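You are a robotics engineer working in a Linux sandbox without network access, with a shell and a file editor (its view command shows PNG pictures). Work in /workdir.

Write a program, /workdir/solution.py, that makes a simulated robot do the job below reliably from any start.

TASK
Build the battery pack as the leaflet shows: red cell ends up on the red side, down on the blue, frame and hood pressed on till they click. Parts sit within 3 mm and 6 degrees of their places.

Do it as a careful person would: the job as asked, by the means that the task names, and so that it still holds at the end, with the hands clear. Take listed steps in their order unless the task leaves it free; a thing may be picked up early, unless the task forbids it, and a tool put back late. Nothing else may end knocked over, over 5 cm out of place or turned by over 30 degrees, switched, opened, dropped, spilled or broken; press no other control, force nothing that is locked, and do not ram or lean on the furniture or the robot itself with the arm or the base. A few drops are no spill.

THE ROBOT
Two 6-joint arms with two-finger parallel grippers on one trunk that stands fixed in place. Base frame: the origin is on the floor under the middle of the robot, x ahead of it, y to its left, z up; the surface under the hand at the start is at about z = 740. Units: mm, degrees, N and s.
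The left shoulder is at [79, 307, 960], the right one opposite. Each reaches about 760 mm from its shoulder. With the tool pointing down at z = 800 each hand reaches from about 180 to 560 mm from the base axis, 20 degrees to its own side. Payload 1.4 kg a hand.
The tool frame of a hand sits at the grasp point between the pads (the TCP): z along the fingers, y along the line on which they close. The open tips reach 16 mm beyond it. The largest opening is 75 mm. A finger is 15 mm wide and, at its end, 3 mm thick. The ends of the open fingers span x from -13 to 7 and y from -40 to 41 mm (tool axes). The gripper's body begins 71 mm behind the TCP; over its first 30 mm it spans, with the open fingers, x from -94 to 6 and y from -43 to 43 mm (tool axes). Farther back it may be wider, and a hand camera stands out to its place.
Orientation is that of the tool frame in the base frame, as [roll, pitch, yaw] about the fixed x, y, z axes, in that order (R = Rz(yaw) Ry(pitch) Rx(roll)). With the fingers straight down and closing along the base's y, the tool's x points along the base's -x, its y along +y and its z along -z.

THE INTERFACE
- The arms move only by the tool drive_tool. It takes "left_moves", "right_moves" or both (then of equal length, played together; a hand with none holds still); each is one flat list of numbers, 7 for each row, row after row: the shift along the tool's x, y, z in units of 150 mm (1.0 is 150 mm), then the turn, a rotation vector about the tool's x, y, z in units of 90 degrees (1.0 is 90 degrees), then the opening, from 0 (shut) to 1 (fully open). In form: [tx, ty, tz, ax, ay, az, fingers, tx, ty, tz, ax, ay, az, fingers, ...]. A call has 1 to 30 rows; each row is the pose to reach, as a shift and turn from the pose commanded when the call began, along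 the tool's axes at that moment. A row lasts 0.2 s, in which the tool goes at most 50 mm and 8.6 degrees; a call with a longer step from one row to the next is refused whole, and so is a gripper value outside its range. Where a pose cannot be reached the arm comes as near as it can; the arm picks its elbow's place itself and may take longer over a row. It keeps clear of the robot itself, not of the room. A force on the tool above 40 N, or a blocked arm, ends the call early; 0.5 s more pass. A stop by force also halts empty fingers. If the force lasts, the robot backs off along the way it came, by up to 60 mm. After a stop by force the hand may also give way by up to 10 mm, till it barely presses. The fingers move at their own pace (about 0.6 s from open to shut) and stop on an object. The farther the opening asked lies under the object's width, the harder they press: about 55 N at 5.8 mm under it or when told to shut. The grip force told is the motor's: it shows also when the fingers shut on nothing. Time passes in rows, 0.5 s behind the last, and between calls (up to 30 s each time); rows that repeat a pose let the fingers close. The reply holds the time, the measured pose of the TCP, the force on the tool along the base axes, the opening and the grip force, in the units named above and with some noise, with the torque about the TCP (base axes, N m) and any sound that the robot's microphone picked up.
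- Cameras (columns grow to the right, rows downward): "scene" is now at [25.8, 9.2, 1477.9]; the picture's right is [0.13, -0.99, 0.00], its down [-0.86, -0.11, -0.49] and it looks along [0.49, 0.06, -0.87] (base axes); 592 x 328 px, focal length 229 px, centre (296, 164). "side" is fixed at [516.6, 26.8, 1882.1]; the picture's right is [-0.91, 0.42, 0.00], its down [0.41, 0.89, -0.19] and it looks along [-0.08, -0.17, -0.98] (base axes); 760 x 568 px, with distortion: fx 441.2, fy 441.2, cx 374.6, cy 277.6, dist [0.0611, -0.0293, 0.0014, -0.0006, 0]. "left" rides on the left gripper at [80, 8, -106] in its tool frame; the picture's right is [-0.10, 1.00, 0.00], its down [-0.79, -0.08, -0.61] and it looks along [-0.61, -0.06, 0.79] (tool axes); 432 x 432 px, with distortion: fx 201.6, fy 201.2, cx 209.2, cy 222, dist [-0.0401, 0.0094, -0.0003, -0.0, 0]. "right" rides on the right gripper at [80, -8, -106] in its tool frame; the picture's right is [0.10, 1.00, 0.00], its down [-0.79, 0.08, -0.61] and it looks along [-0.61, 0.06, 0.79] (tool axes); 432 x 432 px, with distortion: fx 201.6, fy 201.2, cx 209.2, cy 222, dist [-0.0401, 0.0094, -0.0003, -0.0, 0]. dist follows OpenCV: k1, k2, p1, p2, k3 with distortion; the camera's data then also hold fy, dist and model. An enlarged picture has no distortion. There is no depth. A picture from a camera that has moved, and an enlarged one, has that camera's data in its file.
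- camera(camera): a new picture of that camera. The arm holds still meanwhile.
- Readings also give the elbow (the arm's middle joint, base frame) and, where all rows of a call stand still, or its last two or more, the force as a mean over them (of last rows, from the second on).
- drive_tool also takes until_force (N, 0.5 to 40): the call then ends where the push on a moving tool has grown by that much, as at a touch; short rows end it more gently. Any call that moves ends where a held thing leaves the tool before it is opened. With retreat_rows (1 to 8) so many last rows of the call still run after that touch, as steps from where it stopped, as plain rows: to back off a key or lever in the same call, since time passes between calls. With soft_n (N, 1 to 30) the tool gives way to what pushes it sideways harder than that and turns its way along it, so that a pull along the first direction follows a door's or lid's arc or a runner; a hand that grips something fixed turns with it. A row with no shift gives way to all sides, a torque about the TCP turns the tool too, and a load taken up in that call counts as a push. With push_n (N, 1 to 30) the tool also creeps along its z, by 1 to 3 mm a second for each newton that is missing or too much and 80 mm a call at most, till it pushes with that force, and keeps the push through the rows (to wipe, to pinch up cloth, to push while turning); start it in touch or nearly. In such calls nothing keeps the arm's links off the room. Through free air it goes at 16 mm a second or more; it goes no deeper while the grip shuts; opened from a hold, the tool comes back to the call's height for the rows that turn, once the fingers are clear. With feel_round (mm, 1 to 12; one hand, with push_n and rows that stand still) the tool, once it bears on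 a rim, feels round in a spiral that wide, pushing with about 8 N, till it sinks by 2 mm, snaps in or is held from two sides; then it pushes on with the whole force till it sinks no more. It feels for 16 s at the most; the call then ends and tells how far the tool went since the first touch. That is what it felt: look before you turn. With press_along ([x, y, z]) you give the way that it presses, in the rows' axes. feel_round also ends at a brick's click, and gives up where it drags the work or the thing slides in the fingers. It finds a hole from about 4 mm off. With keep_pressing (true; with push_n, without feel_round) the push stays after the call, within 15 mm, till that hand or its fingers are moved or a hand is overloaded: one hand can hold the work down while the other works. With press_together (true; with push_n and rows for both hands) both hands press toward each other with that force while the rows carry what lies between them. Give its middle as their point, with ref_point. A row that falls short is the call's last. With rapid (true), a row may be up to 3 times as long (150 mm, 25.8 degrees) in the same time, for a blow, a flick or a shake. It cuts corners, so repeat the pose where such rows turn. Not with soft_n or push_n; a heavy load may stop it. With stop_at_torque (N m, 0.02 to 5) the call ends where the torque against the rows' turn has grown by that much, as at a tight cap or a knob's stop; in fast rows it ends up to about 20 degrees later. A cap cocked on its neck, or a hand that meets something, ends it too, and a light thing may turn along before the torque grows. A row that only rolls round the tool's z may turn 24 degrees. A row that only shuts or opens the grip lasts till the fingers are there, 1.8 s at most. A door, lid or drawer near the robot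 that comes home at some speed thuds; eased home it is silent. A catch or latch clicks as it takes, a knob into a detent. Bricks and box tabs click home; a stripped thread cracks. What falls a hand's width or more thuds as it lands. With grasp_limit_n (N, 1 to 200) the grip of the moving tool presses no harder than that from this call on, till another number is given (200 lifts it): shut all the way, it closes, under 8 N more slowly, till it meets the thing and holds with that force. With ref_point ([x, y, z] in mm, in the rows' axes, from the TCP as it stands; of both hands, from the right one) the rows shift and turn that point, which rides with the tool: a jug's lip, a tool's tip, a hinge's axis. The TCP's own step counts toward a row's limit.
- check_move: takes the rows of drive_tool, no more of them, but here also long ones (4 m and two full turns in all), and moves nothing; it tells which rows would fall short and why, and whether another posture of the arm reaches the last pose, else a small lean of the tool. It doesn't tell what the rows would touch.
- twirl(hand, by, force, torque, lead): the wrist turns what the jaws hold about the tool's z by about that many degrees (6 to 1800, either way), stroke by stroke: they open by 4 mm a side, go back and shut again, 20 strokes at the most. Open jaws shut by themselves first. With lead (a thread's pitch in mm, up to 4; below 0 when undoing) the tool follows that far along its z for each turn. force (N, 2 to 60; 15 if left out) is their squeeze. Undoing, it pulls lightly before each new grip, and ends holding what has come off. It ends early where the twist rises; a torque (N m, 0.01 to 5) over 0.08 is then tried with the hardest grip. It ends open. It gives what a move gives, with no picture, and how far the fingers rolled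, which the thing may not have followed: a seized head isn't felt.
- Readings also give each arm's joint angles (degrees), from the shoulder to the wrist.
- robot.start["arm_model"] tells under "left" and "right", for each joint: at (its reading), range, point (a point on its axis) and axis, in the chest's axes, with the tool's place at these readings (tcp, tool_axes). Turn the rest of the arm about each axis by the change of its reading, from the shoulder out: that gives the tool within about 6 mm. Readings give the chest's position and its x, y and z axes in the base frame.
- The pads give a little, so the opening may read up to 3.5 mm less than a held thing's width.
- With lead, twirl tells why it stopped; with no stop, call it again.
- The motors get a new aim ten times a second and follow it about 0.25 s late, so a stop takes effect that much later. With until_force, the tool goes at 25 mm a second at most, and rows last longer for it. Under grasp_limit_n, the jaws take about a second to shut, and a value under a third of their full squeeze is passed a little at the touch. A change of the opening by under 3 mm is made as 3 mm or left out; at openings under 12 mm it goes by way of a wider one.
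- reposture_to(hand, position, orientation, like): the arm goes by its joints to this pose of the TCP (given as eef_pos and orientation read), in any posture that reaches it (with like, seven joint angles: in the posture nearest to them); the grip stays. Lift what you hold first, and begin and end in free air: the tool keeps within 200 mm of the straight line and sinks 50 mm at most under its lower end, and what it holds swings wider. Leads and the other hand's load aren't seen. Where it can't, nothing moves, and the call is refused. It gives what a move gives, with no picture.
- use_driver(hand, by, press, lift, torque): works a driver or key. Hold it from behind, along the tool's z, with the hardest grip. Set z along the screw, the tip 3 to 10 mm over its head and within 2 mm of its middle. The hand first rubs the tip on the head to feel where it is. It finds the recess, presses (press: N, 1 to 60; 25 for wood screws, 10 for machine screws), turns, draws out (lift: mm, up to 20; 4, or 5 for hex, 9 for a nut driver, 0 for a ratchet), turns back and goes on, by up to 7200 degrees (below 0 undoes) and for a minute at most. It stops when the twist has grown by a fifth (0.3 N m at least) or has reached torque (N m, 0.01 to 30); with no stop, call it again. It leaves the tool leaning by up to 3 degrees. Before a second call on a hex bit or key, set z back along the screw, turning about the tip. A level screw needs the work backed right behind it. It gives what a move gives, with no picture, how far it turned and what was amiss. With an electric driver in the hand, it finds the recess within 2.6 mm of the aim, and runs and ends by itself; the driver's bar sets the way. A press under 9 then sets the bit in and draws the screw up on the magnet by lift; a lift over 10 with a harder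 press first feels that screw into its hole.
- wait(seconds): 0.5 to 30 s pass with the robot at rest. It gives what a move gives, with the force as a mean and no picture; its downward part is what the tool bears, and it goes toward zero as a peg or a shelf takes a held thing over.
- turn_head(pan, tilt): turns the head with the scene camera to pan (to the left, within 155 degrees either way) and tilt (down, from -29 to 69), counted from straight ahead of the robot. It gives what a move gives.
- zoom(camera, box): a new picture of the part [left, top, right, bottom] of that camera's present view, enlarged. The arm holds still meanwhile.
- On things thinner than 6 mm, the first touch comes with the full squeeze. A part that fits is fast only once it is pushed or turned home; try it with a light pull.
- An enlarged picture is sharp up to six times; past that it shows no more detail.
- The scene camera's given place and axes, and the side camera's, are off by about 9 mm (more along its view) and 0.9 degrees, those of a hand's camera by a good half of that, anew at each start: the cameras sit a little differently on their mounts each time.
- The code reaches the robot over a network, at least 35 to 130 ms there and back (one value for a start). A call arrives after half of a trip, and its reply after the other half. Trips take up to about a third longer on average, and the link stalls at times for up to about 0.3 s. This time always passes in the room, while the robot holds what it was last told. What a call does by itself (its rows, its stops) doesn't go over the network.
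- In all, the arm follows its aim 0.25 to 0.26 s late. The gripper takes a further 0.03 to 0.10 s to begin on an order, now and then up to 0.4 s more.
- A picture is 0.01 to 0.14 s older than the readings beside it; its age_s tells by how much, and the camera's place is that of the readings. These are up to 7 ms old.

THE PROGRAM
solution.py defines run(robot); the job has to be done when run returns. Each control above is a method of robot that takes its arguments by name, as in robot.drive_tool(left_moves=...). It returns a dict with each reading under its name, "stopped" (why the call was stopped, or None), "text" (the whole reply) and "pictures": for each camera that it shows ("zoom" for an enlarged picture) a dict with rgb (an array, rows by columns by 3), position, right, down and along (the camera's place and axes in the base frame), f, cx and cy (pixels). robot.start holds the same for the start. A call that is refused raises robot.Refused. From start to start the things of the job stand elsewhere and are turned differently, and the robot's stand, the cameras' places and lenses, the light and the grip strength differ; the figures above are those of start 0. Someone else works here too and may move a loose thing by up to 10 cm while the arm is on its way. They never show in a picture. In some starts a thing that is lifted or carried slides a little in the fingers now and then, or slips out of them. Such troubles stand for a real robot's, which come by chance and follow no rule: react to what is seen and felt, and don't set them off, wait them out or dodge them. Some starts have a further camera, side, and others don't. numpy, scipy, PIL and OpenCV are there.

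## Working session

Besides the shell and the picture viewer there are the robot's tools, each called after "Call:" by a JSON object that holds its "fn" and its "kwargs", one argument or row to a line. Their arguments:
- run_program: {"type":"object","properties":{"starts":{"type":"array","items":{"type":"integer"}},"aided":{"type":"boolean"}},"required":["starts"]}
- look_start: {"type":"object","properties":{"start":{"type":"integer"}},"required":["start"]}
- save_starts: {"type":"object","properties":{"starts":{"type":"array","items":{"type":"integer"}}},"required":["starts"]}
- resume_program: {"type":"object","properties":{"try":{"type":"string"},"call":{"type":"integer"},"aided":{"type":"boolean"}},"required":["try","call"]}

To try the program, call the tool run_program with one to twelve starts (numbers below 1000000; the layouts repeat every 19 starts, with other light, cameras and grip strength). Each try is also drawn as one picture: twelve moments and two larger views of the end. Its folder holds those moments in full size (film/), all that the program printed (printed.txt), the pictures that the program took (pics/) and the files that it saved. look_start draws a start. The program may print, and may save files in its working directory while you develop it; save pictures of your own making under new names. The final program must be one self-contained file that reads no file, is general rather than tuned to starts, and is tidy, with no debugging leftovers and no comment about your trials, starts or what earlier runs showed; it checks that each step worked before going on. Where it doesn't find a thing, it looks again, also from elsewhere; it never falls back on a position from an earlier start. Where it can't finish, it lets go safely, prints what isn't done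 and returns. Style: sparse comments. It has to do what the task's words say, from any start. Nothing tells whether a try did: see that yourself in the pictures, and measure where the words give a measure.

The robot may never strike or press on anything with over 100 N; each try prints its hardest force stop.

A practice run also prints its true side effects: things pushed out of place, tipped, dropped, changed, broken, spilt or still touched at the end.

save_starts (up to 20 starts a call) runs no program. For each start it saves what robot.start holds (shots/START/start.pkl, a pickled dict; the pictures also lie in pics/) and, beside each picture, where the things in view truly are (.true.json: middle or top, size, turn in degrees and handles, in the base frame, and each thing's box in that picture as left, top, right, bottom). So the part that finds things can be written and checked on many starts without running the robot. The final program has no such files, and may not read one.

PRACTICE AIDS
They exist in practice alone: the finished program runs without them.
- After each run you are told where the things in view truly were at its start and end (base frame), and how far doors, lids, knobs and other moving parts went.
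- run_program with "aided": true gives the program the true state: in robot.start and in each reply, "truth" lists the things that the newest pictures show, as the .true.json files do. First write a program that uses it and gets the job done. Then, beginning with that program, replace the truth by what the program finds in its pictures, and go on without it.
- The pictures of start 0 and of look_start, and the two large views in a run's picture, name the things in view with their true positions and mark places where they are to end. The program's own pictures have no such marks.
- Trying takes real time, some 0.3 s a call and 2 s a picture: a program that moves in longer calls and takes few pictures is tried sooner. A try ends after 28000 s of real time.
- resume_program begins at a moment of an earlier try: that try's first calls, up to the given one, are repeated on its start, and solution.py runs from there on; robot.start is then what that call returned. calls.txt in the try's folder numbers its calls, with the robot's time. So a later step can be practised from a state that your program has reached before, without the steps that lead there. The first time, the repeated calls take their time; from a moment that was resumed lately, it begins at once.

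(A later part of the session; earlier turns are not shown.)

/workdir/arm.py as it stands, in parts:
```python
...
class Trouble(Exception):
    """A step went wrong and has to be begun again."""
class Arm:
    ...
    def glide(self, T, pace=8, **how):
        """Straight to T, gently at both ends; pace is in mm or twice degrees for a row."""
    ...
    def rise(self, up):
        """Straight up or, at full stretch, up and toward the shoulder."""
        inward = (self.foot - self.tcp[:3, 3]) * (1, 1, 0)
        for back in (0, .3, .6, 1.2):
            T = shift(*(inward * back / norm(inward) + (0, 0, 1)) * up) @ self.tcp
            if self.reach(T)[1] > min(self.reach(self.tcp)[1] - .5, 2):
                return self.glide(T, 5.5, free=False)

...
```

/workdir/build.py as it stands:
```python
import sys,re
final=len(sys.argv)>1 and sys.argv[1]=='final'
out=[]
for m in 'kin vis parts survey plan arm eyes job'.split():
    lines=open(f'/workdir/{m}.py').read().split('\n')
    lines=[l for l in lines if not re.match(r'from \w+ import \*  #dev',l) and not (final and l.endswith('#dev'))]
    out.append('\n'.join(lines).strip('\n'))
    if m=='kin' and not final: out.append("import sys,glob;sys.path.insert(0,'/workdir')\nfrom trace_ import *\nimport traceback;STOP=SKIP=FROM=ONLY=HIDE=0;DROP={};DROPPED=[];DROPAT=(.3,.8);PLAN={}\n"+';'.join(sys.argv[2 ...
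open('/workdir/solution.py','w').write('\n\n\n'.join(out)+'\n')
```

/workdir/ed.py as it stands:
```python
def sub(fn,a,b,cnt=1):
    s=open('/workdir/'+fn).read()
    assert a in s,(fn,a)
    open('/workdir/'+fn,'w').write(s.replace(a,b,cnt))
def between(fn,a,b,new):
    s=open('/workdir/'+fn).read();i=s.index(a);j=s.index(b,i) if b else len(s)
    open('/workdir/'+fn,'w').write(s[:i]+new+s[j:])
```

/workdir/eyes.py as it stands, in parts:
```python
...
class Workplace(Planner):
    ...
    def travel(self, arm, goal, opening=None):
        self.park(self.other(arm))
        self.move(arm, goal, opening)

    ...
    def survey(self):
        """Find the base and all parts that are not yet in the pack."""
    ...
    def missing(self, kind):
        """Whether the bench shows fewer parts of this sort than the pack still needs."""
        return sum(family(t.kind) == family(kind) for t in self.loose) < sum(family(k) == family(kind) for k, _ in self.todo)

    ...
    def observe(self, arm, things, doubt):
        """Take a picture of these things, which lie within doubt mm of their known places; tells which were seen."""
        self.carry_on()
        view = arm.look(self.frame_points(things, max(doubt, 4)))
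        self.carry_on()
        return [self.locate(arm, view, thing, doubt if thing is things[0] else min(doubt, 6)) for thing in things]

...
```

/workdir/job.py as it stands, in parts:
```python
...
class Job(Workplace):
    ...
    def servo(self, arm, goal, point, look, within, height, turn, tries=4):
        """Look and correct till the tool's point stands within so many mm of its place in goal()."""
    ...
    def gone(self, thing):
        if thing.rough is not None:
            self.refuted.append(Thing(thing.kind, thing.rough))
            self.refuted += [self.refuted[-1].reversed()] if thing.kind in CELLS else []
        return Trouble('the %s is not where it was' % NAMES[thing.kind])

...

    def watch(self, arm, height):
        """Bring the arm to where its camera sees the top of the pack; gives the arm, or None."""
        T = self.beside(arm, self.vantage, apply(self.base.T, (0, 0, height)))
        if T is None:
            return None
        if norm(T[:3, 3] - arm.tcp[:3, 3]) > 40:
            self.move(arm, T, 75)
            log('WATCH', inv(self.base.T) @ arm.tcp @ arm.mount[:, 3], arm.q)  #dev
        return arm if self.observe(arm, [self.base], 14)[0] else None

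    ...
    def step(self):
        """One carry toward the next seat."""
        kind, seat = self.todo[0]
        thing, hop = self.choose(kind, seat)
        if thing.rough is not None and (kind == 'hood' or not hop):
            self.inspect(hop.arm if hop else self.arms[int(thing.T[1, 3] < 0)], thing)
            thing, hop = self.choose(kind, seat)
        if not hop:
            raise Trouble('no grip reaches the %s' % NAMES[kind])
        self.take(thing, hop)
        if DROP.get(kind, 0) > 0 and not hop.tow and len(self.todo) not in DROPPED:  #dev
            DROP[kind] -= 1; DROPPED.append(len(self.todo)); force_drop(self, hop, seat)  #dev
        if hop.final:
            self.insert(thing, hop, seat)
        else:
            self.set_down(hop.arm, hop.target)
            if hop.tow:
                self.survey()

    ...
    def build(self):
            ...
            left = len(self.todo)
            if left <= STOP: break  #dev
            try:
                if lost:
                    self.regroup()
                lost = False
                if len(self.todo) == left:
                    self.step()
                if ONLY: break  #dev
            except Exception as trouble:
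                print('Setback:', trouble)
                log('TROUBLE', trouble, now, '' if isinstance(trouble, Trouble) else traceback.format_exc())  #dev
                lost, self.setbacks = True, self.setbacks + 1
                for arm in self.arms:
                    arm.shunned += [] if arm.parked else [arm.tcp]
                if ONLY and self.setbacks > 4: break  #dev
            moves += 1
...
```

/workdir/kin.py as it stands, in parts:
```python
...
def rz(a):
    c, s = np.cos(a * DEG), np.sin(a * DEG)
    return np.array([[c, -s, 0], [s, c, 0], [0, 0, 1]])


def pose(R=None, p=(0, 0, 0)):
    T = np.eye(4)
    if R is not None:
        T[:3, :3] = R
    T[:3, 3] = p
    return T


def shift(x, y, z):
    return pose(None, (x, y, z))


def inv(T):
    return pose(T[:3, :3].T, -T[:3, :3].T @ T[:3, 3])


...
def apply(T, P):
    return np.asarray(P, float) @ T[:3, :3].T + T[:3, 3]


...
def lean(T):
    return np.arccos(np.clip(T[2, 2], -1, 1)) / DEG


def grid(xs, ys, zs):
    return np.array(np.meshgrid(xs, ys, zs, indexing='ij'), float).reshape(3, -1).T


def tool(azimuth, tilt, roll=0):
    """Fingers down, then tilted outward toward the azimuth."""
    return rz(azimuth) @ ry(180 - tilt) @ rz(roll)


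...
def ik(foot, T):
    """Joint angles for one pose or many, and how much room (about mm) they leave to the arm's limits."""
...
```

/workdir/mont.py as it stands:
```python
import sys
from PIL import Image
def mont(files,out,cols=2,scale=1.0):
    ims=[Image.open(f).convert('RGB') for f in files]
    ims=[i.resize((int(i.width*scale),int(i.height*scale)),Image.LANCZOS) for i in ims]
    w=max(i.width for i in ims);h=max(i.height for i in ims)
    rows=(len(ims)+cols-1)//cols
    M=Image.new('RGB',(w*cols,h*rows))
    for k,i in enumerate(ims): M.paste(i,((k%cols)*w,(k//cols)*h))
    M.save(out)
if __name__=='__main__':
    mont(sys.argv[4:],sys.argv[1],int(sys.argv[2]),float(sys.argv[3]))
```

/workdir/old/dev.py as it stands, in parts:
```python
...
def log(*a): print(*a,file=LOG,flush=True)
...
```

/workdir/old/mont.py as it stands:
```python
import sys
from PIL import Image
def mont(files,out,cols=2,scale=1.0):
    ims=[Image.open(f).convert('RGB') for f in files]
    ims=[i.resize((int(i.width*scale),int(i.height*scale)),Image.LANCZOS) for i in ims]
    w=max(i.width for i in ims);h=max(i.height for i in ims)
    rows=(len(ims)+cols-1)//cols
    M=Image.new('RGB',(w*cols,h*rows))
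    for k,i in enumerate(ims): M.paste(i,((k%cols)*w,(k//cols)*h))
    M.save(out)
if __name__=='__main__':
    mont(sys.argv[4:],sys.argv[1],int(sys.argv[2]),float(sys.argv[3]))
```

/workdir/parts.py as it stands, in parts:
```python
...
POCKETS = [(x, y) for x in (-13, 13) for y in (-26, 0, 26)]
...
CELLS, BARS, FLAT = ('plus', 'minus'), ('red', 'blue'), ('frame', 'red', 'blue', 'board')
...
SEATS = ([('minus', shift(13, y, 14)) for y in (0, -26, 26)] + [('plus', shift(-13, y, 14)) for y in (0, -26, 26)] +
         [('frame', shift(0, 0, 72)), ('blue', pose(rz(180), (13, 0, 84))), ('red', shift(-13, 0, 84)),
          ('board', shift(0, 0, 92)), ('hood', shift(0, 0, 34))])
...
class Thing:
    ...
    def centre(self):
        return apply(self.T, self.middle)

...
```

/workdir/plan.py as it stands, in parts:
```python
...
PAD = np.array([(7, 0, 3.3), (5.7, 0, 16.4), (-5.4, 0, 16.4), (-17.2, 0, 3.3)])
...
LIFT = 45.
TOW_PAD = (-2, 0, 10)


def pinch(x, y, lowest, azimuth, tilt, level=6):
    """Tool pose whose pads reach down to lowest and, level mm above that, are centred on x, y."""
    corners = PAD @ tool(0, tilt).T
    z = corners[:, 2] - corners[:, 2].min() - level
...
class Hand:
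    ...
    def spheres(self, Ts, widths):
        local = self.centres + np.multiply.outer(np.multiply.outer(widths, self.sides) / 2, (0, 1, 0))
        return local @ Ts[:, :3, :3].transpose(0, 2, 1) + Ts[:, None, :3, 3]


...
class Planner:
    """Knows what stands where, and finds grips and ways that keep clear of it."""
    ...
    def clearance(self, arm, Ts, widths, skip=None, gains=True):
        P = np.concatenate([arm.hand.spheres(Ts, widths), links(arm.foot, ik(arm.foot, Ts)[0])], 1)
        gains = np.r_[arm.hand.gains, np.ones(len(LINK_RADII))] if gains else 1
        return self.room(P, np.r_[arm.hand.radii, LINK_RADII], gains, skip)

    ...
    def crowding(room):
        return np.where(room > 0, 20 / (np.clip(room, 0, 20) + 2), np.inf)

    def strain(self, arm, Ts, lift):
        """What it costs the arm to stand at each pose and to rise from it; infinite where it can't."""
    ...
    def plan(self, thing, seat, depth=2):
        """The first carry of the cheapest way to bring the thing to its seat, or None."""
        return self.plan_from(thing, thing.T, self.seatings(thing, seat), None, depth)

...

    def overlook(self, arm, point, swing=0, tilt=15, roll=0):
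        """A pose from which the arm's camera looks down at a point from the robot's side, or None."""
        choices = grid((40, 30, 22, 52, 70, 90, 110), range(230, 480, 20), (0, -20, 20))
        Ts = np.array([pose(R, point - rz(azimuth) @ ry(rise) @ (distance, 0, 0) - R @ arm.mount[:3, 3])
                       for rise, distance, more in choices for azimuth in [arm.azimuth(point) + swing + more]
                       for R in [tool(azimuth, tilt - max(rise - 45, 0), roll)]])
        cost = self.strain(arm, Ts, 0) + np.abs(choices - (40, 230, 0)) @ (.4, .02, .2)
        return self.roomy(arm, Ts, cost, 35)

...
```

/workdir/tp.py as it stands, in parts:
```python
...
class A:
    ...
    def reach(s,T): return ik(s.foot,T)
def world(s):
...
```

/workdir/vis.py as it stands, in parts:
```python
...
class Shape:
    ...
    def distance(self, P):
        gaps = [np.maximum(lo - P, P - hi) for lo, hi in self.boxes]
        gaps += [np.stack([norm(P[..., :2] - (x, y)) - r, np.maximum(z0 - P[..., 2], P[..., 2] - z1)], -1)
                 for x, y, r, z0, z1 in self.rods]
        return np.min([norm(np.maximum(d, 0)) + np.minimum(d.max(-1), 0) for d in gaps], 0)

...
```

Call:
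{"fn": "run_program", "kwargs": {
  "starts": [68,87,106,125]
}}

```text
start 68: the program ran to its end; ended at 85 s after 48 calls; force stops 0; side effects: none; picture: runs/036_start68/film.png
truly, at the start (base frame, mm): green pack cell middle [351.0, -31.0, 775.0], turned 24.0 degrees; green pack cell middle [639.0, 47.0, 775.0], turned 121.0 degrees; green pack cell middle [562.0, 160.0, 775.0], turned -179.0 degrees; green pack cell middle [504.0, 139.0, 779.0], turned -88.0 degrees; green pack cell middle [452.0, 187.0, 779.0], turned -88.0 degrees; green pack cell middle [500.0, 239.0, 779.0], turned -88.0 degrees; red bus bar middle [779.0, -210.0, 754.0], turned -179.0 degrees; blue bus bar middle [383.0, -342.0, 754.0], turned 68.0 degrees; green circuit board middle [491.0, -60.0, 749.0], turned 131.0 degrees; white spacer frame middle [531.0, -264.0, 749.0], turned -58.0 degrees; clear pack hood middle [505.0, -411.0, 773.0], turned -22.0 degrees; thing middle [571.0, 515.0, 778.0], turned -90.0 degrees; yellow cell holder middle [477.0, 188.0, 751.0], turned -88.0 degrees; thing middle [569.0, -695.0, 779.0], turned -90.0 degrees
truly, at the end (base frame, mm): green pack cell middle [351.0, -31.0, 775.0], turned 24.0 degrees; green pack cell middle [639.0, 47.0, 775.0], turned 121.0 degrees; green pack cell middle [562.0, 160.0, 775.0], turned -179.0 degrees; green pack cell middle [504.0, 139.0, 779.0], turned -88.0 degrees; green pack cell middle [452.0, 187.0, 779.0], turned -88.0 degrees; green pack cell middle [500.0, 239.0, 779.0], turned -88.0 degrees; red bus bar middle [747.0, -213.0, 754.0], turned -178.0 degrees; blue bus bar middle [383.0, -342.0, 754.0], turned 68.0 degrees; green circuit board middle [491.0, -60.0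, 749.0], turned 131.0 degrees; white spacer frame middle [510.0, -270.0, 749.0], turned -74.0 degrees; clear pack hood middle [505.0, -411.0, 773.0], turned -22.0 degrees

start 87: the program ran to its end; ended at 84 s after 46 calls; force stops 0; side effects: none; picture: runs/036_start87/film.png
truly, at the start (base frame, mm): green pack cell middle [351.0, -31.0, 775.0], turned 24.0 degrees; green pack cell middle [639.0, 47.0, 775.0], turned 121.0 degrees; green pack cell middle [562.0, 160.0, 775.0], turned -179.0 degrees; green pack cell middle [504.0, 139.0, 779.0], turned -88.0 degrees; green pack cell middle [452.0, 187.0, 779.0], turned -88.0 degrees; green pack cell middle [500.0, 239.0, 779.0], turned -88.0 degrees; red bus bar middle [779.0, -210.0, 754.0], turned -179.0 degrees; blue bus bar middle [383.0, -342.0, 754.0], turned 68.0 degrees; green circuit board middle [491.0, -60.0, 749.0], turned 131.0 degrees; white spacer frame middle [531.0, -264.0, 749.0], turned -58.0 degrees; clear pack hood middle [505.0, -411.0, 773.0], turned -22.0 degrees; thing middle [571.0, 515.0, 778.0], turned -90.0 degrees; yellow cell holder middle [477.0, 188.0, 751.0], turned -88.0 degrees; pack base middle [630.0, -90.0, 781.0], turned -90.0 degrees
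truly, at the end (base frame, mm): green pack cell middle [351.0, -31.0, 775.0], turned 24.0 degrees; green pack cell middle [639.0, 47.0, 775.0], turned 121.0 degrees; green pack cell middle [562.0, 160.0, 775.0], turned -179.0 degrees; green pack cell middle [504.0, 139.0, 779.0], turned -88.0 degrees; green pack cell middle [452.0, 187.0, 779.0], turned -88.0 degrees; green pack cell middle [500.0, 239.0, 779.0], turned -88.0 degrees; red bus bar middle [745.0, -213.0, 754.0], turned -178.0 degrees; blue bus bar middle [383.0, -342.0, 754.0], turned 68.0 degrees; green circuit board middle [491.0, -60.0, 749.0], turned 131.0 degrees; white spacer frame middle [531.0, -264.0, 749.0], turned -58.0 degrees; clear pack hood middle [505.0, -411.0, 773.0], turned -22.0 degrees

start 106: the program ran to its end; ended at 90 s after 53 calls; force stops 0; side effects: none; picture: runs/036_start106/film.png
truly, at the start (base frame, mm): green pack cell middle [351.0, -31.0, 775.0], turned 24.0 degrees; green pack cell middle [639.0, 47.0, 775.0], turned 121.0 degrees; green pack cell middle [562.0, 160.0, 775.0], turned -179.0 degrees; green pack cell middle [504.0, 139.0, 779.0], turned -88.0 degrees; green pack cell middle [452.0, 187.0, 779.0], turned -88.0 degrees; green pack cell middle [500.0, 239.0, 779.0], turned -88.0 degrees; red bus bar middle [779.0, -210.0, 754.0], turned -179.0 degrees; blue bus bar middle [383.0, -342.0, 754.0], turned 68.0 degrees; green circuit board middle [491.0, -60.0, 749.0], turned 131.0 degrees; white spacer frame middle [531.0, -264.0, 749.0], turned -58.0 degrees; clear pack hood middle [505.0, -411.0, 773.0], turned -22.0 degrees; thing middle [571.0, 515.0, 778.0], turned -90.0 degrees; yellow cell holder middle [477.0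, 188.0, 751.0], turned -88.0 degrees; pack base middle [630.0, -90.0, 781.0], turned -90.0 degrees
truly, at the end (base frame, mm): green pack cell middle [351.0, -31.0, 775.0], turned 24.0 degrees; green pack cell middle [639.0, 47.0, 775.0], turned 121.0 degrees; green pack cell middle [562.0, 160.0, 775.0], turned -179.0 degrees; green pack cell middle [504.0, 139.0, 779.0], turned -88.0 degrees; green pack cell middle [452.0, 187.0, 779.0], turned -88.0 degrees; green pack cell middle [500.0, 239.0, 779.0], turned -88.0 degrees; red bus bar middle [765.0, -211.0, 754.0], turned -178.0 degrees; blue bus bar middle [383.0, -342.0, 754.0], turned 68.0 degrees; green circuit board middle [491.0, -60.0, 749.0], turned 131.0 degrees; white spacer frame middle [531.0, -264.0, 749.0], turned -58.0 degrees; clear pack hood middle [505.0, -411.0, 773.0], turned -22.0 degrees

start 125: the program ran to its end; ended at 86 s after 48 calls; force stops 0; side effects: none; picture: runs/036_start125/film.png
truly, at the start (base frame, mm): green pack cell middle [351.0, -31.0, 775.0], turned 24.0 degrees; green pack cell middle [639.0, 47.0, 775.0], turned 121.0 degrees; green pack cell middle [562.0, 160.0, 775.0], turned -179.0 degrees; green pack cell middle [504.0, 139.0, 779.0], turned -88.0 degrees; green pack cell middle [452.0, 187.0, 779.0], turned -88.0 degrees; green pack cell middle [500.0, 239.0, 779.0], turned -88.0 degrees; red bus bar middle [779.0, -210.0, 754.0], turned -179.0 degrees; blue bus bar middle [383.0, -342.0, 754.0], turned 68.0 degrees; green circuit board middle [491.0, -60.0, 749.0], turned 131.0 degrees; white spacer frame middle [531.0, -264.0, 749.0], turned -58.0 degrees; clear pack hood middle [505.0, -411.0, 773.0], turned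 -22.0 degrees; thing middle [571.0, 515.0, 778.0], turned -90.0 degrees; yellow cell holder middle [477.0, 188.0, 751.0], turned -88.0 degrees; pack base middle [630.0, -90.0, 781.0], turned -90.0 degrees; thing middle [571.0, 725.0, 778.0], turned -90.0 degrees
truly, at the end (base frame, mm): green pack cell middle [351.0, -31.0, 775.0], turned 24.0 degrees; green pack cell middle [639.0, 47.0, 775.0], turned 121.0 degrees; green pack cell middle [562.0, 160.0, 775.0], turned -179.0 degrees; green pack cell middle [504.0, 139.0, 779.0], turned -88.0 degrees; green pack cell middle [452.0, 187.0, 779.0], turned -88.0 degrees; green pack cell middle [500.0, 239.0, 779.0], turned -88.0 degrees; red bus bar middle [779.0, -210.0, 754.0], turned -179.0 degrees; blue bus bar middle [383.0, -342.0, 754.0], turned 68.0 degrees; green circuit board middle [491.0, -60.0, 749.0], turned 131.0 degrees; white spacer frame middle [493.0, -278.0, 749.0], turned -63.0 degrees; clear pack hood middle [505.0, -411.0, 773.0], turned -22.0 degrees
```

```bash
cd /workdir && for s in 68 87 106; do echo == $s; V="offset\|LAG\|chi\|distrust\|survey" ./lg 036_start$s "OPTION" | cut -c1-140 | head -32 | grep -v "mv r" ; done; python3 mont.py /tmp/m.png 4 0.6 $(for s in 68 87 106; do ls runs/036_start$s/s/* | tail -4; done)
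```

```text
== 68
OPTION -1 [9.8 79.6 48.99 -10.54 3.28 -43.25] 24.19 5.81
OPTION 1 [3.25 79.43 49.36 -10.76 -2.51 43.66] 24.69 -6.78
 see 6 r red q 0.75 moved [-11.44 2. 3.48 0.86 0.14 -1.17]
 see 7 r red q 0.73 moved [-0.52 0.76 -0.27 0.19 0.18 0.01]
 servo [0.86 -0.25 -2.55] 0.47
 see 8 r red q 0.73 moved [0.06 0.37 -0.27 0.11 0.06 -0.02]
 servo [0.28 -0.53 -0.55] 0.30
 see 9 r red q 0.74 moved [0.08 -0.41 0.27 0.04 0.17 0.06]
 servo [-1.57 -1.1 -2.83] 0.43
 see 10 r red q 0.74 moved [-0.03 -0.06 0.08 -0.01 0.14 0.1 ]
 servo [0.22 -0.09 0.48] 0.53
PRESSED [2.13 -40.72 7.22] [11.02 80.74 47.26 -4.02 3.96 -42.8 ]
 see 11 r red q 0.73 moved [2.27 -0.06 -1.04 -0.18 0.29 -0.13]
DRAGGED [-19.7 0.98 -0.68] [11.34 74.74 60.87 -12.29 3.74 -42.62]
DRAGGED [-42.23 -2.84 0.44] [11.56 69.47 72.44 -18.79 4.34 -42.54]
DRAGGED [-65.13 -5.1 -4.84] [11.73 65.87 80.99 -22.6 4.08 -43.07]
== 87
OPTION -1 [11.01 79.02 52.5 -13.44 4.09 -57.82] 29.21 4.33
OPTION 1 [2.67 78.81 52.95 -13.71 -3.27 58.26] 29.88 -0.30
 see 6 r red q 0.77 moved [-9.43 1.61 1.41 0.71 0.57 -0.54]
 see 7 r red q 0.75 moved [-0.46 0.86 -0.03 0.36 0.19 -0.13]
 servo [-0.17 -0.2 -4.43] 0.25
 see 8 r red q 0.74 moved [-0.01 0.13 0.25 0.28 0.03 0.03]
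 servo [0.03 -0.23 -1.05] 0.10
 see 9 r red q 0.74 moved [-0.45 0.76 -0.66 0.09 -0.13 0.03]
 servo [0.85 -0.03 -1.34] 0.07
PRESSED [0.17 -40.98 7.55] [11.99 80.29 50.51 -6.91 4.2 -57.88]
 see 10 r red q 0.75 moved [0.19 0.77 -0.46 -0.01 0.02 -0.05]
DRAGGED [-19.9 -2.32 -0.47] [12.21 74.79 63.08 -14.48 4.49 -57.56]
DRAGGED [-42.1 -5.96 -0.42] [12.31 69.96 74.16 -21.04 4.52 -57.56]
DRAGGED [-67.93 -9.3 -8.56] [12.51 66.46 83.25 -25.27 4.56 -57.38]
== 106
OPTION -1 [11.81 78.4 56.72 -17.02 4.64 -72.53] 35.84 -15.36
OPTION 1 [2.19 78.21 57.17 -17.3 -3.85 72.95] 36.58 1.35
 see 6 r red q 0.76 moved [-1.86 5.5 -0.15 0.69 -0.12 -0.13]
 see 7 r red q 0.74 moved [-3.06 1. 0.67 0.44 -0.17 0.31]
 servo [0.33 1.19 -5.08] 0.37
 see 8 r red q 0.74 moved [-0. 0.57 -0.57 0.23 -0.02 0.04]
 servo [0.43 0.76 -0.91] 0.23
 see 9 r red q 0.72 moved [0.18 0.54 0.05 0.17 -0.26 0.08]
 servo [-0.67 -0.17 -2.53] 0.33
 see 10 r red q 0.73 moved [0.76 -0.02 0.13 0.1 -0.34 -0.11]
 servo [1.22 -1.36 0.82] 1.21
 see 11 r red q 0.72 moved [1.24 -0.04 0.06 0.02 -0.24 -0.13]
 servo [0.33 -0.27 1.04] 0.52
PRESSED [1. -39.89 7.49] [2.42 80.35 53.84 -11.05 -4.17 71.96]
 see 12 r red q 0.72 moved [1.47 0.75 -0.85 -0.1 -0.26 -0.03]
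DRAGGED [-20.9 -1.94 -0. ] [2.29 75.06 65.88 -18.07 -4.38 71.9 ]
DRAGGED [-48.19 -5.09 -7.91] [2.14 70.67 76.83 -23.35 -4.28 71.84]
DRAGGED [-69.09 -7.68 -8.86] [1.95 67.26 84.86 -27.68 -4.46 71.51]
```

View /tmp/m.png

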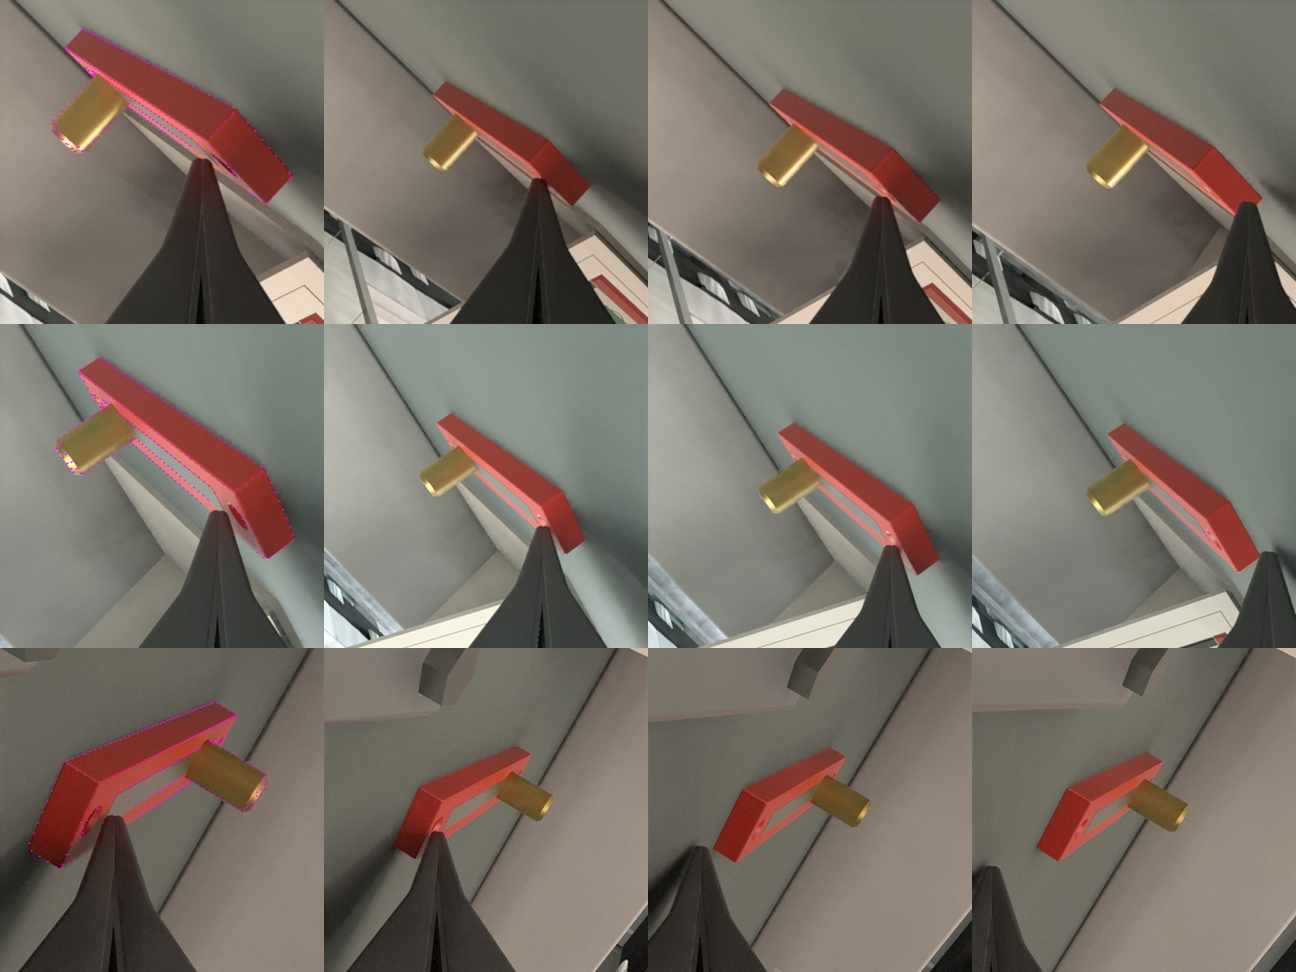

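```bash
cd /workdir && python3 - <<'EOF'
from ed import *
sub('plan.py',"TOW_PAD = (-2, 0, 10)\n","""TOW_PAD = (-2, 0, 10)
# Where a fingertip may bear on a flat part to draw it nearer, and how far it draws.
RAKED = dict(frame=[(x, y, 12) for x, y in POCKETS], board=grid((-13, 13), (-24, 24), 3),
             **{kind: grid(0, (-40, -32, -20, -5, 10, 38), 8) for kind in BARS})
STROKE = 50.
""")
sub('plan.py',"    def overlook(self","""    def raking(self, thing):
        \"\"\"Rolled, the hand reaches farther: the arm, pose and stroke with which a fingertip draws a part nearer, or None.\"\"\"
        arm = self.arms[int(thing.centre[1] < 0)]
        azimuth, spots = arm.azimuth(thing.centre), apply(thing.T, RAKED[thing.kind])
        way = rz(azimuth) @ (-STROKE, 0, 0)
        choices = grid(range(len(spots)), (-60, -45, 45, 60), range(54, 67, 4))
        Ts = np.array([pose(R, spots[int(i)] - R @ (5.3, -2.9 * np.sign(roll), 16))
                       for i, roll, tilt in choices for R in [tool(azimuth, tilt, roll)]])
        shut = np.zeros(len(Ts))
        room = np.min([self.clearance(arm, shift(*way * k) @ Ts, shut, thing) for k in (0, .5, 1)], 0)
        own = thing.shape.distance(apply(inv(thing.T) @ shift(0, 0, 3), arm.hand.spheres(Ts, shut))) - arm.hand.radii
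        cost = 2 * self.strain(arm, Ts, 25) + self.crowding(room) + Ts[:, :3, 3] @ way / STROKE / 6 + choices[:, 2] / 8
        cost[own.min(1) < 0] = np.inf
        return (arm, Ts[cost.argmin()], way) if np.isfinite(cost.min()) else None

    def overlook(self""")
sub('job.py',"    def watch(self, arm, height):","""    def rake(self, thing, arm, T, way):
        \"\"\"Draw a flat part that lies out of the fingers' reach toward the arm.\"\"\"
        log('TAKE', thing.kind, arm.name, 'rake', 'q', ik(arm.foot, T)[0], apply(inv(thing.T) @ T, (5.3, 0, 16)), now)  #dev
        T = inv(thing.T) @ T

        def goal(up):
            return shift(0, 0, up) @ thing.T @ T
        self.travel(arm, goal(40), 0)
        if not self.observe(arm, [thing], 18)[0]:
            raise self.gone(thing)
        for up in (16, 3):
            arm.glide(goal(up), 4)
            self.servo(arm, lambda: goal(up), lambda: PAD[1], lambda: self.observe(arm, [thing], 3), 1.5, 2, 1.5)
        for stroke in (0, 1):
            arm.glide(shift(*way * stroke) @ goal(0), 3, free=False, press=1.5)
        arm.rise(40)
        self.survey()

    def watch(self, arm, height):""")
sub('job.py',"""        if not hop:
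            raise Trouble('no grip""","""        if kind in FLAT and lean(thing.T) < 15 and not (hop and hop.arm.reach(hop.source @ hop.grip)[1] > 16):
            raking = self.raking(thing)
            if raking:
                return self.rake(thing, *raking)
        if not hop:
            raise Trouble('no grip""")
sub('job.py',"if ONLY: break  #dev","if ONLY and self.missing(ONLY[0]) is False and 'stage' in open('log.txt').read(): break  #dev")
EOF
cat > tr.py <<'EOF'
# tr.py : raking plans for far flat parts
from tp import *
rng=np.random.default_rng(int(sys.argv[1]))
for n in range(int(sys.argv[2])):
    P=world(11);kind=rng.choice(FLAT) if n else 'red';t=[t for t in P.loose if t.kind==kind][0]
    for a in P.arms: a.foot=a.foot+(-22,0,0);a.reach=lambda T,a=a:ik(a.foot,T)
    P.loose=[u for u in P.loose if u is t or u.kind in('holder','board','hood')]
    if n: t.T=pose(rz(rng.uniform(0,360)),(rng.uniform(720,790),rng.uniform(-420,-230),740))
    txt='';seat=[s for k,s in SEATS if k==kind][0];xy=t.T[:2,3].round()
    for j in range(6):
        h=P.plan(t,seat)
        if not(h and h.arm.reach(h.source@h.grip)[1]>16):
            r=P.raking(t)
            if r: txt+='RAKE%s%s '%(ik(r[0].foot,r[1])[0][[2,5]].round(),apply(inv(t.T)@r[1],(5.3,0,16))[:2].round());t.T=shift(*r[2]*.75)@t.T;continue
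        if not h: txt+='FAIL';break
        txt+=f'{h.arm.name}w{h.width:.0f}({h.cost:.0f}) ';t.T=h.target
        if h.final: break
    print(kind,xy,txt,flush=True)
EOF
python3 tr.py 0 14
```

```text
red [ 779. -210.] FAIL
board [ 723. -417.] RAKE[32. 44.][ 15. -26.] FAIL
blue [ 784. -305.] RAKE[49. 57.][ -1. -38.] RAKE[53. 43.][ -1. -18.] Rw9(26) Rw9(6) 
board [ 785. -265.] FAIL
blue [ 780. -414.] FAIL
board [ 780. -317.] RAKE[45. 58.][-11.  23.] RAKE[60. 44.][15. 24.] Rw22(21) Rw14(4) 
blue [ 750. -415.] RAKE[ 38. -58.][ -2. -20.] Rw9(5) 
frame [ 765. -303.] Rw4(19) Rw4(3) 
frame [ 790. -234.] FAIL
red [ 768. -346.] RAKE[51. 44.][ -2. -32.] Rw20(26) Rw12(3) 
blue [ 771. -320.] RAKE[33. 58.][ 2. -5.] Rw9(20) Rw9(5) 
red [ 782. -243.] FAIL
red [ 760. -359.] RAKE[40. 44.][ 1. -7.] Rw12(22) Rw12(6) 
blue [ 747. -251.] Rw9(8) 
```

```bash
cd /workdir && sed -i 's|@ way / STROKE / 6 +|@ way / STROKE / 10 +|' plan.py && sed -i 's/P=world(11);/P=world(11);P.walls=[];/' tr.py && python3 tr.py 0 14
```

```text
red [ 779. -210.] RAKE[ 55. -43.][  2. -39.] Rw20(22) Rw12(3) 
board [ 723. -417.] RAKE[32. 44.][ 15. -26.] FAIL
blue [ 784. -305.] RAKE[46. 42.][ -1. -38.] RAKE[50. 58.][-1. 12.] RAKE[59. 43.][-1. 12.] Rw9(19) Rw9(4) 
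board [ 785. -265.] RAKE[ 44. -58.][ 12. -22.] RAKE[55. 59.][ 11. -25.] Rw14(27) RAKE[128.  54.][-12. -26.] Rw14(10) 
blue [ 780. -414.] FAIL
board [ 780. -317.] RAKE[44. 59.][15. 24.] RAKE[54. 44.][15. 24.] Rw22(21) Rw14(4) 
blue [ 750. -415.] RAKE[ 38. -58.][ -2. -20.] Rw9(5) 
frame [ 765. -303.] Rw4(18) Rw4(3) 
frame [ 790. -234.] RAKE[ 50. -59.][11. 26.] Rw4(4) 
red [ 768. -346.] RAKE[51. 44.][ -2. -32.] Rw20(26) Rw12(3) 
blue [ 771. -320.] RAKE[55. 59.][ 2. 38.] Rw9(20) Rw9(4) 
red [ 782. -243.] RAKE[ 33. -59.][-1. 11.] RAKE[ 57. -59.][-1. 11.] Rw12(22) Rw12(6) 
red [ 760. -359.] RAKE[40. 44.][ 1. -7.] Rw12(22) Rw12(6) 
blue [ 747. -251.] Rw9(7) 
```

```bash
cd /workdir && python3 - <<'EOF'
from ed import *
sub('job.py',"hop.arm.reach(hop.source @ hop.grip)[1] > 16)","hop.arm.reach(hop.source @ hop.grip)[0][2] > 40)")
sub('plan.py',"cost = 2 * self.strain(arm, Ts, 25) + self.crowding(room) + Ts[:, :3, 3] @ way / STROKE / 10 + choices[:, 2] / 8",
"cost = 2 * self.strain(arm, Ts, 25) + self.strain(arm, shift(*way) @ Ts, 0) + self.crowding(room)\n        cost += Ts[:, :3, 3] @ way / STROKE / 10 + choices[:, 2] / 8")
EOF
python3 build.py dev "PLAN={**{s:dict(ONLY=('red',)) for s in (68,87,106,125)}}"
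```

```text
(no output)
```

Call:
{"fn": "run_program", "kwargs": {
  "starts": [68,87,106,125]
}}

```text
start 68: the program ran to its end; ended at 210 s after 107 calls; force stops 0; side effects: none; picture: runs/037_start68/film.png
truly, at the start (base frame, mm): green pack cell middle [351.0, -31.0, 775.0], turned 24.0 degrees; green pack cell middle [639.0, 47.0, 775.0], turned 121.0 degrees; green pack cell middle [562.0, 160.0, 775.0], turned -179.0 degrees; green pack cell middle [504.0, 139.0, 779.0], turned -88.0 degrees; green pack cell middle [452.0, 187.0, 779.0], turned -88.0 degrees; green pack cell middle [500.0, 239.0, 779.0], turned -88.0 degrees; red bus bar middle [779.0, -210.0, 754.0], turned -179.0 degrees; blue bus bar middle [383.0, -342.0, 754.0], turned 68.0 degrees; green circuit board middle [491.0, -60.0, 749.0], turned 131.0 degrees; white spacer frame middle [531.0, -264.0, 749.0], turned -58.0 degrees; clear pack hood middle [505.0, -411.0, 773.0], turned -22.0 degrees; thing middle [571.0, 515.0, 778.0], turned -90.0 degrees; yellow cell holder middle [477.0, 188.0, 751.0], turned -88.0 degrees; thing middle [569.0, -695.0, 779.0], turned -90.0 degrees
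truly, at the end (base frame, mm): green pack cell middle [351.0, -31.0, 775.0], turned 24.0 degrees; green pack cell middle [639.0, 47.0, 775.0], turned 121.0 degrees; green pack cell middle [562.0, 160.0, 775.0], turned -179.0 degrees; green pack cell middle [504.0, 139.0, 779.0], turned -88.0 degrees; green pack cell middle [452.0, 187.0, 779.0], turned -88.0 degrees; green pack cell middle [500.0, 239.0, 779.0], turned -88.0 degrees; red bus bar middle [395.0, -496.0, 754.0], turned -165.0 degrees; blue bus bar middle [383.0, -342.0, 754.0], turned 68.0 degrees; green circuit board middle [491.0, -60.0, 749.0], turned 131.0 degrees; white spacer frame middle [531.0, -264.0, 749.0], turned -58.0 degrees; clear pack hood middle [505.0, -411.0, 773.0], turned -22.0 degrees
Setback: the red bus bar is not where it was
Not done: red bus bar, cell with its red end down, cell with its red end down, cell with its red end down, cell with its red end up, cell with its red end up, cell with its red end up, frame, blue bus bar, circuit board, hood

start 87: the program ran to its end; ended at 233 s after 117 calls; force stops 0; side effects: none; picture: runs/037_start87/film.png
truly, at the start (base frame, mm): green pack cell middle [351.0, -31.0, 775.0], turned 24.0 degrees; green pack cell middle [639.0, 47.0, 775.0], turned 121.0 degrees; green pack cell middle [562.0, 160.0, 775.0], turned -179.0 degrees; green pack cell middle [504.0, 139.0, 779.0], turned -88.0 degrees; green pack cell middle [452.0, 187.0, 779.0], turned -88.0 degrees; green pack cell middle [500.0, 239.0, 779.0], turned -88.0 degrees; red bus bar middle [779.0, -210.0, 754.0], turned -179.0 degrees; blue bus bar middle [383.0, -342.0, 754.0], turned 68.0 degrees; green circuit board middle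 [491.0, -60.0, 749.0], turned 131.0 degrees; white spacer frame middle [531.0, -264.0, 749.0], turned -58.0 degrees; clear pack hood middle [505.0, -411.0, 773.0], turned -22.0 degrees; thing middle [571.0, 515.0, 778.0], turned -90.0 degrees; yellow cell holder middle [477.0, 188.0, 751.0], turned -88.0 degrees; pack base middle [630.0, -90.0, 781.0], turned -90.0 degrees
truly, at the end (base frame, mm): green pack cell middle [351.0, -31.0, 775.0], turned 24.0 degrees; green pack cell middle [639.0, 47.0, 775.0], turned 121.0 degrees; green pack cell middle [562.0, 160.0, 775.0], turned -179.0 degrees; green pack cell middle [504.0, 139.0, 779.0], turned -88.0 degrees; green pack cell middle [452.0, 187.0, 779.0], turned -88.0 degrees; green pack cell middle [500.0, 239.0, 779.0], turned -88.0 degrees; red bus bar middle [395.0, -151.0, 754.0], turned -120.0 degrees; blue bus bar middle [383.0, -342.0, 754.0], turned 68.0 degrees; green circuit board middle [491.0, -60.0, 749.0], turned 131.0 degrees; white spacer frame middle [531.0, -264.0, 749.0], turned -58.0 degrees; clear pack hood middle [505.0, -411.0, 773.0], turned -22.0 degrees
Not done: red bus bar, cell with its red end down, cell with its red end down, cell with its red end down, cell with its red end up, cell with its red end up, cell with its red end up, frame, blue bus bar, circuit board, hood

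start 106: the program ran to its end; ended at 234 s after 121 calls; force stops 0; side effects: none; picture: runs/037_start106/film.png
truly, at the start (base frame, mm): green pack cell middle [351.0, -31.0, 775.0], turned 24.0 degrees; green pack cell middle [639.0, 47.0, 775.0], turned 121.0 degrees; green pack cell middle [562.0, 160.0, 775.0], turned -179.0 degrees; green pack cell middle [504.0, 139.0, 779.0], turned -88.0 degrees; green pack cell middle [452.0, 187.0, 779.0], turned -88.0 degrees; green pack cell middle [500.0, 239.0, 779.0], turned -88.0 degrees; red bus bar middle [779.0, -210.0, 754.0], turned -179.0 degrees; blue bus bar middle [383.0, -342.0, 754.0], turned 68.0 degrees; green circuit board middle [491.0, -60.0, 749.0], turned 131.0 degrees; white spacer frame middle [531.0, -264.0, 749.0], turned -58.0 degrees; clear pack hood middle [505.0, -411.0, 773.0], turned -22.0 degrees; thing middle [571.0, 515.0, 778.0], turned -90.0 degrees; yellow cell holder middle [477.0, 188.0, 751.0], turned -88.0 degrees; pack base middle [630.0, -90.0, 781.0], turned -90.0 degrees
truly, at the end (base frame, mm): green pack cell middle [351.0, -31.0, 775.0], turned 24.0 degrees; green pack cell middle [639.0, 47.0, 775.0], turned 121.0 degrees; green pack cell middle [562.0, 160.0, 775.0], turned -179.0 degrees; green pack cell middle [504.0, 139.0, 779.0], turned -88.0 degrees; green pack cell middle [452.0, 187.0, 779.0], turned -88.0 degrees; green pack cell middle [500.0, 239.0, 779.0], turned -88.0 degrees; red bus bar middle [445.0, -177.0, 754.0], turned -136.0 degrees; blue bus bar middle [383.0, -342.0, 754.0], turned 68.0 degrees; green circuit board middle [491.0, -60.0, 749.0], turned 131.0 degrees; white spacer frame middle [531.0,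 -264.0, 749.0], turned -58.0 degrees; clear pack hood middle [505.0, -411.0, 773.0], turned -22.0 degrees
Not done: red bus bar, cell with its red end down, cell with its red end down, cell with its red end down, cell with its red end up, cell with its red end up, cell with its red end up, frame, blue bus bar, circuit board, hood

start 125: the program ran to its end; ended at 180 s after 92 calls; force stops 0; side effects: none; picture: runs/037_start125/film.png
truly, at the start (base frame, mm): green pack cell middle [351.0, -31.0, 775.0], turned 24.0 degrees; green pack cell middle [639.0, 47.0, 775.0], turned 121.0 degrees; green pack cell middle [562.0, 160.0, 775.0], turned -179.0 degrees; green pack cell middle [504.0, 139.0, 779.0], turned -88.0 degrees; green pack cell middle [452.0, 187.0, 779.0], turned -88.0 degrees; green pack cell middle [500.0, 239.0, 779.0], turned -88.0 degrees; red bus bar middle [779.0, -210.0, 754.0], turned -179.0 degrees; blue bus bar middle [383.0, -342.0, 754.0], turned 68.0 degrees; green circuit board middle [491.0, -60.0, 749.0], turned 131.0 degrees; white spacer frame middle [531.0, -264.0, 749.0], turned -58.0 degrees; clear pack hood middle [505.0, -411.0, 773.0], turned -22.0 degrees; thing middle [571.0, 515.0, 778.0], turned -90.0 degrees; yellow cell holder middle [477.0, 188.0, 751.0], turned -88.0 degrees; pack base middle [630.0, -90.0, 781.0], turned -90.0 degrees; thing middle [571.0, 725.0, 778.0], turned -90.0 degrees
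truly, at the end (base frame, mm): green pack cell middle [351.0, -31.0, 775.0], turned 24.0 degrees; green pack cell middle [639.0, 47.0, 775.0], turned 121.0 degrees; green pack cell middle [562.0, 160.0, 775.0], turned -179.0 degrees; green pack cell middle [504.0, 139.0, 779.0], turned -88.0 degrees; green pack cell middle [452.0, 187.0, 779.0], turned -88.0 degrees; green pack cell middle [500.0, 239.0, 779.0], turned -88.0 degrees; red bus bar middle [397.0, -151.0, 754.0], turned -120.0 degrees; blue bus bar middle [383.0, -342.0, 754.0], turned 68.0 degrees; green circuit board middle [491.0, -60.0, 749.0], turned 131.0 degrees; white spacer frame middle [531.0, -264.0, 749.0], turned -58.0 degrees; clear pack hood middle [505.0, -411.0, 773.0], turned -22.0 degrees
Not done: red bus bar, cell with its red end down, cell with its red end down, cell with its red end down, cell with its red end up, cell with its red end up, cell with its red end up, frame, blue bus bar, circuit board, hood
```

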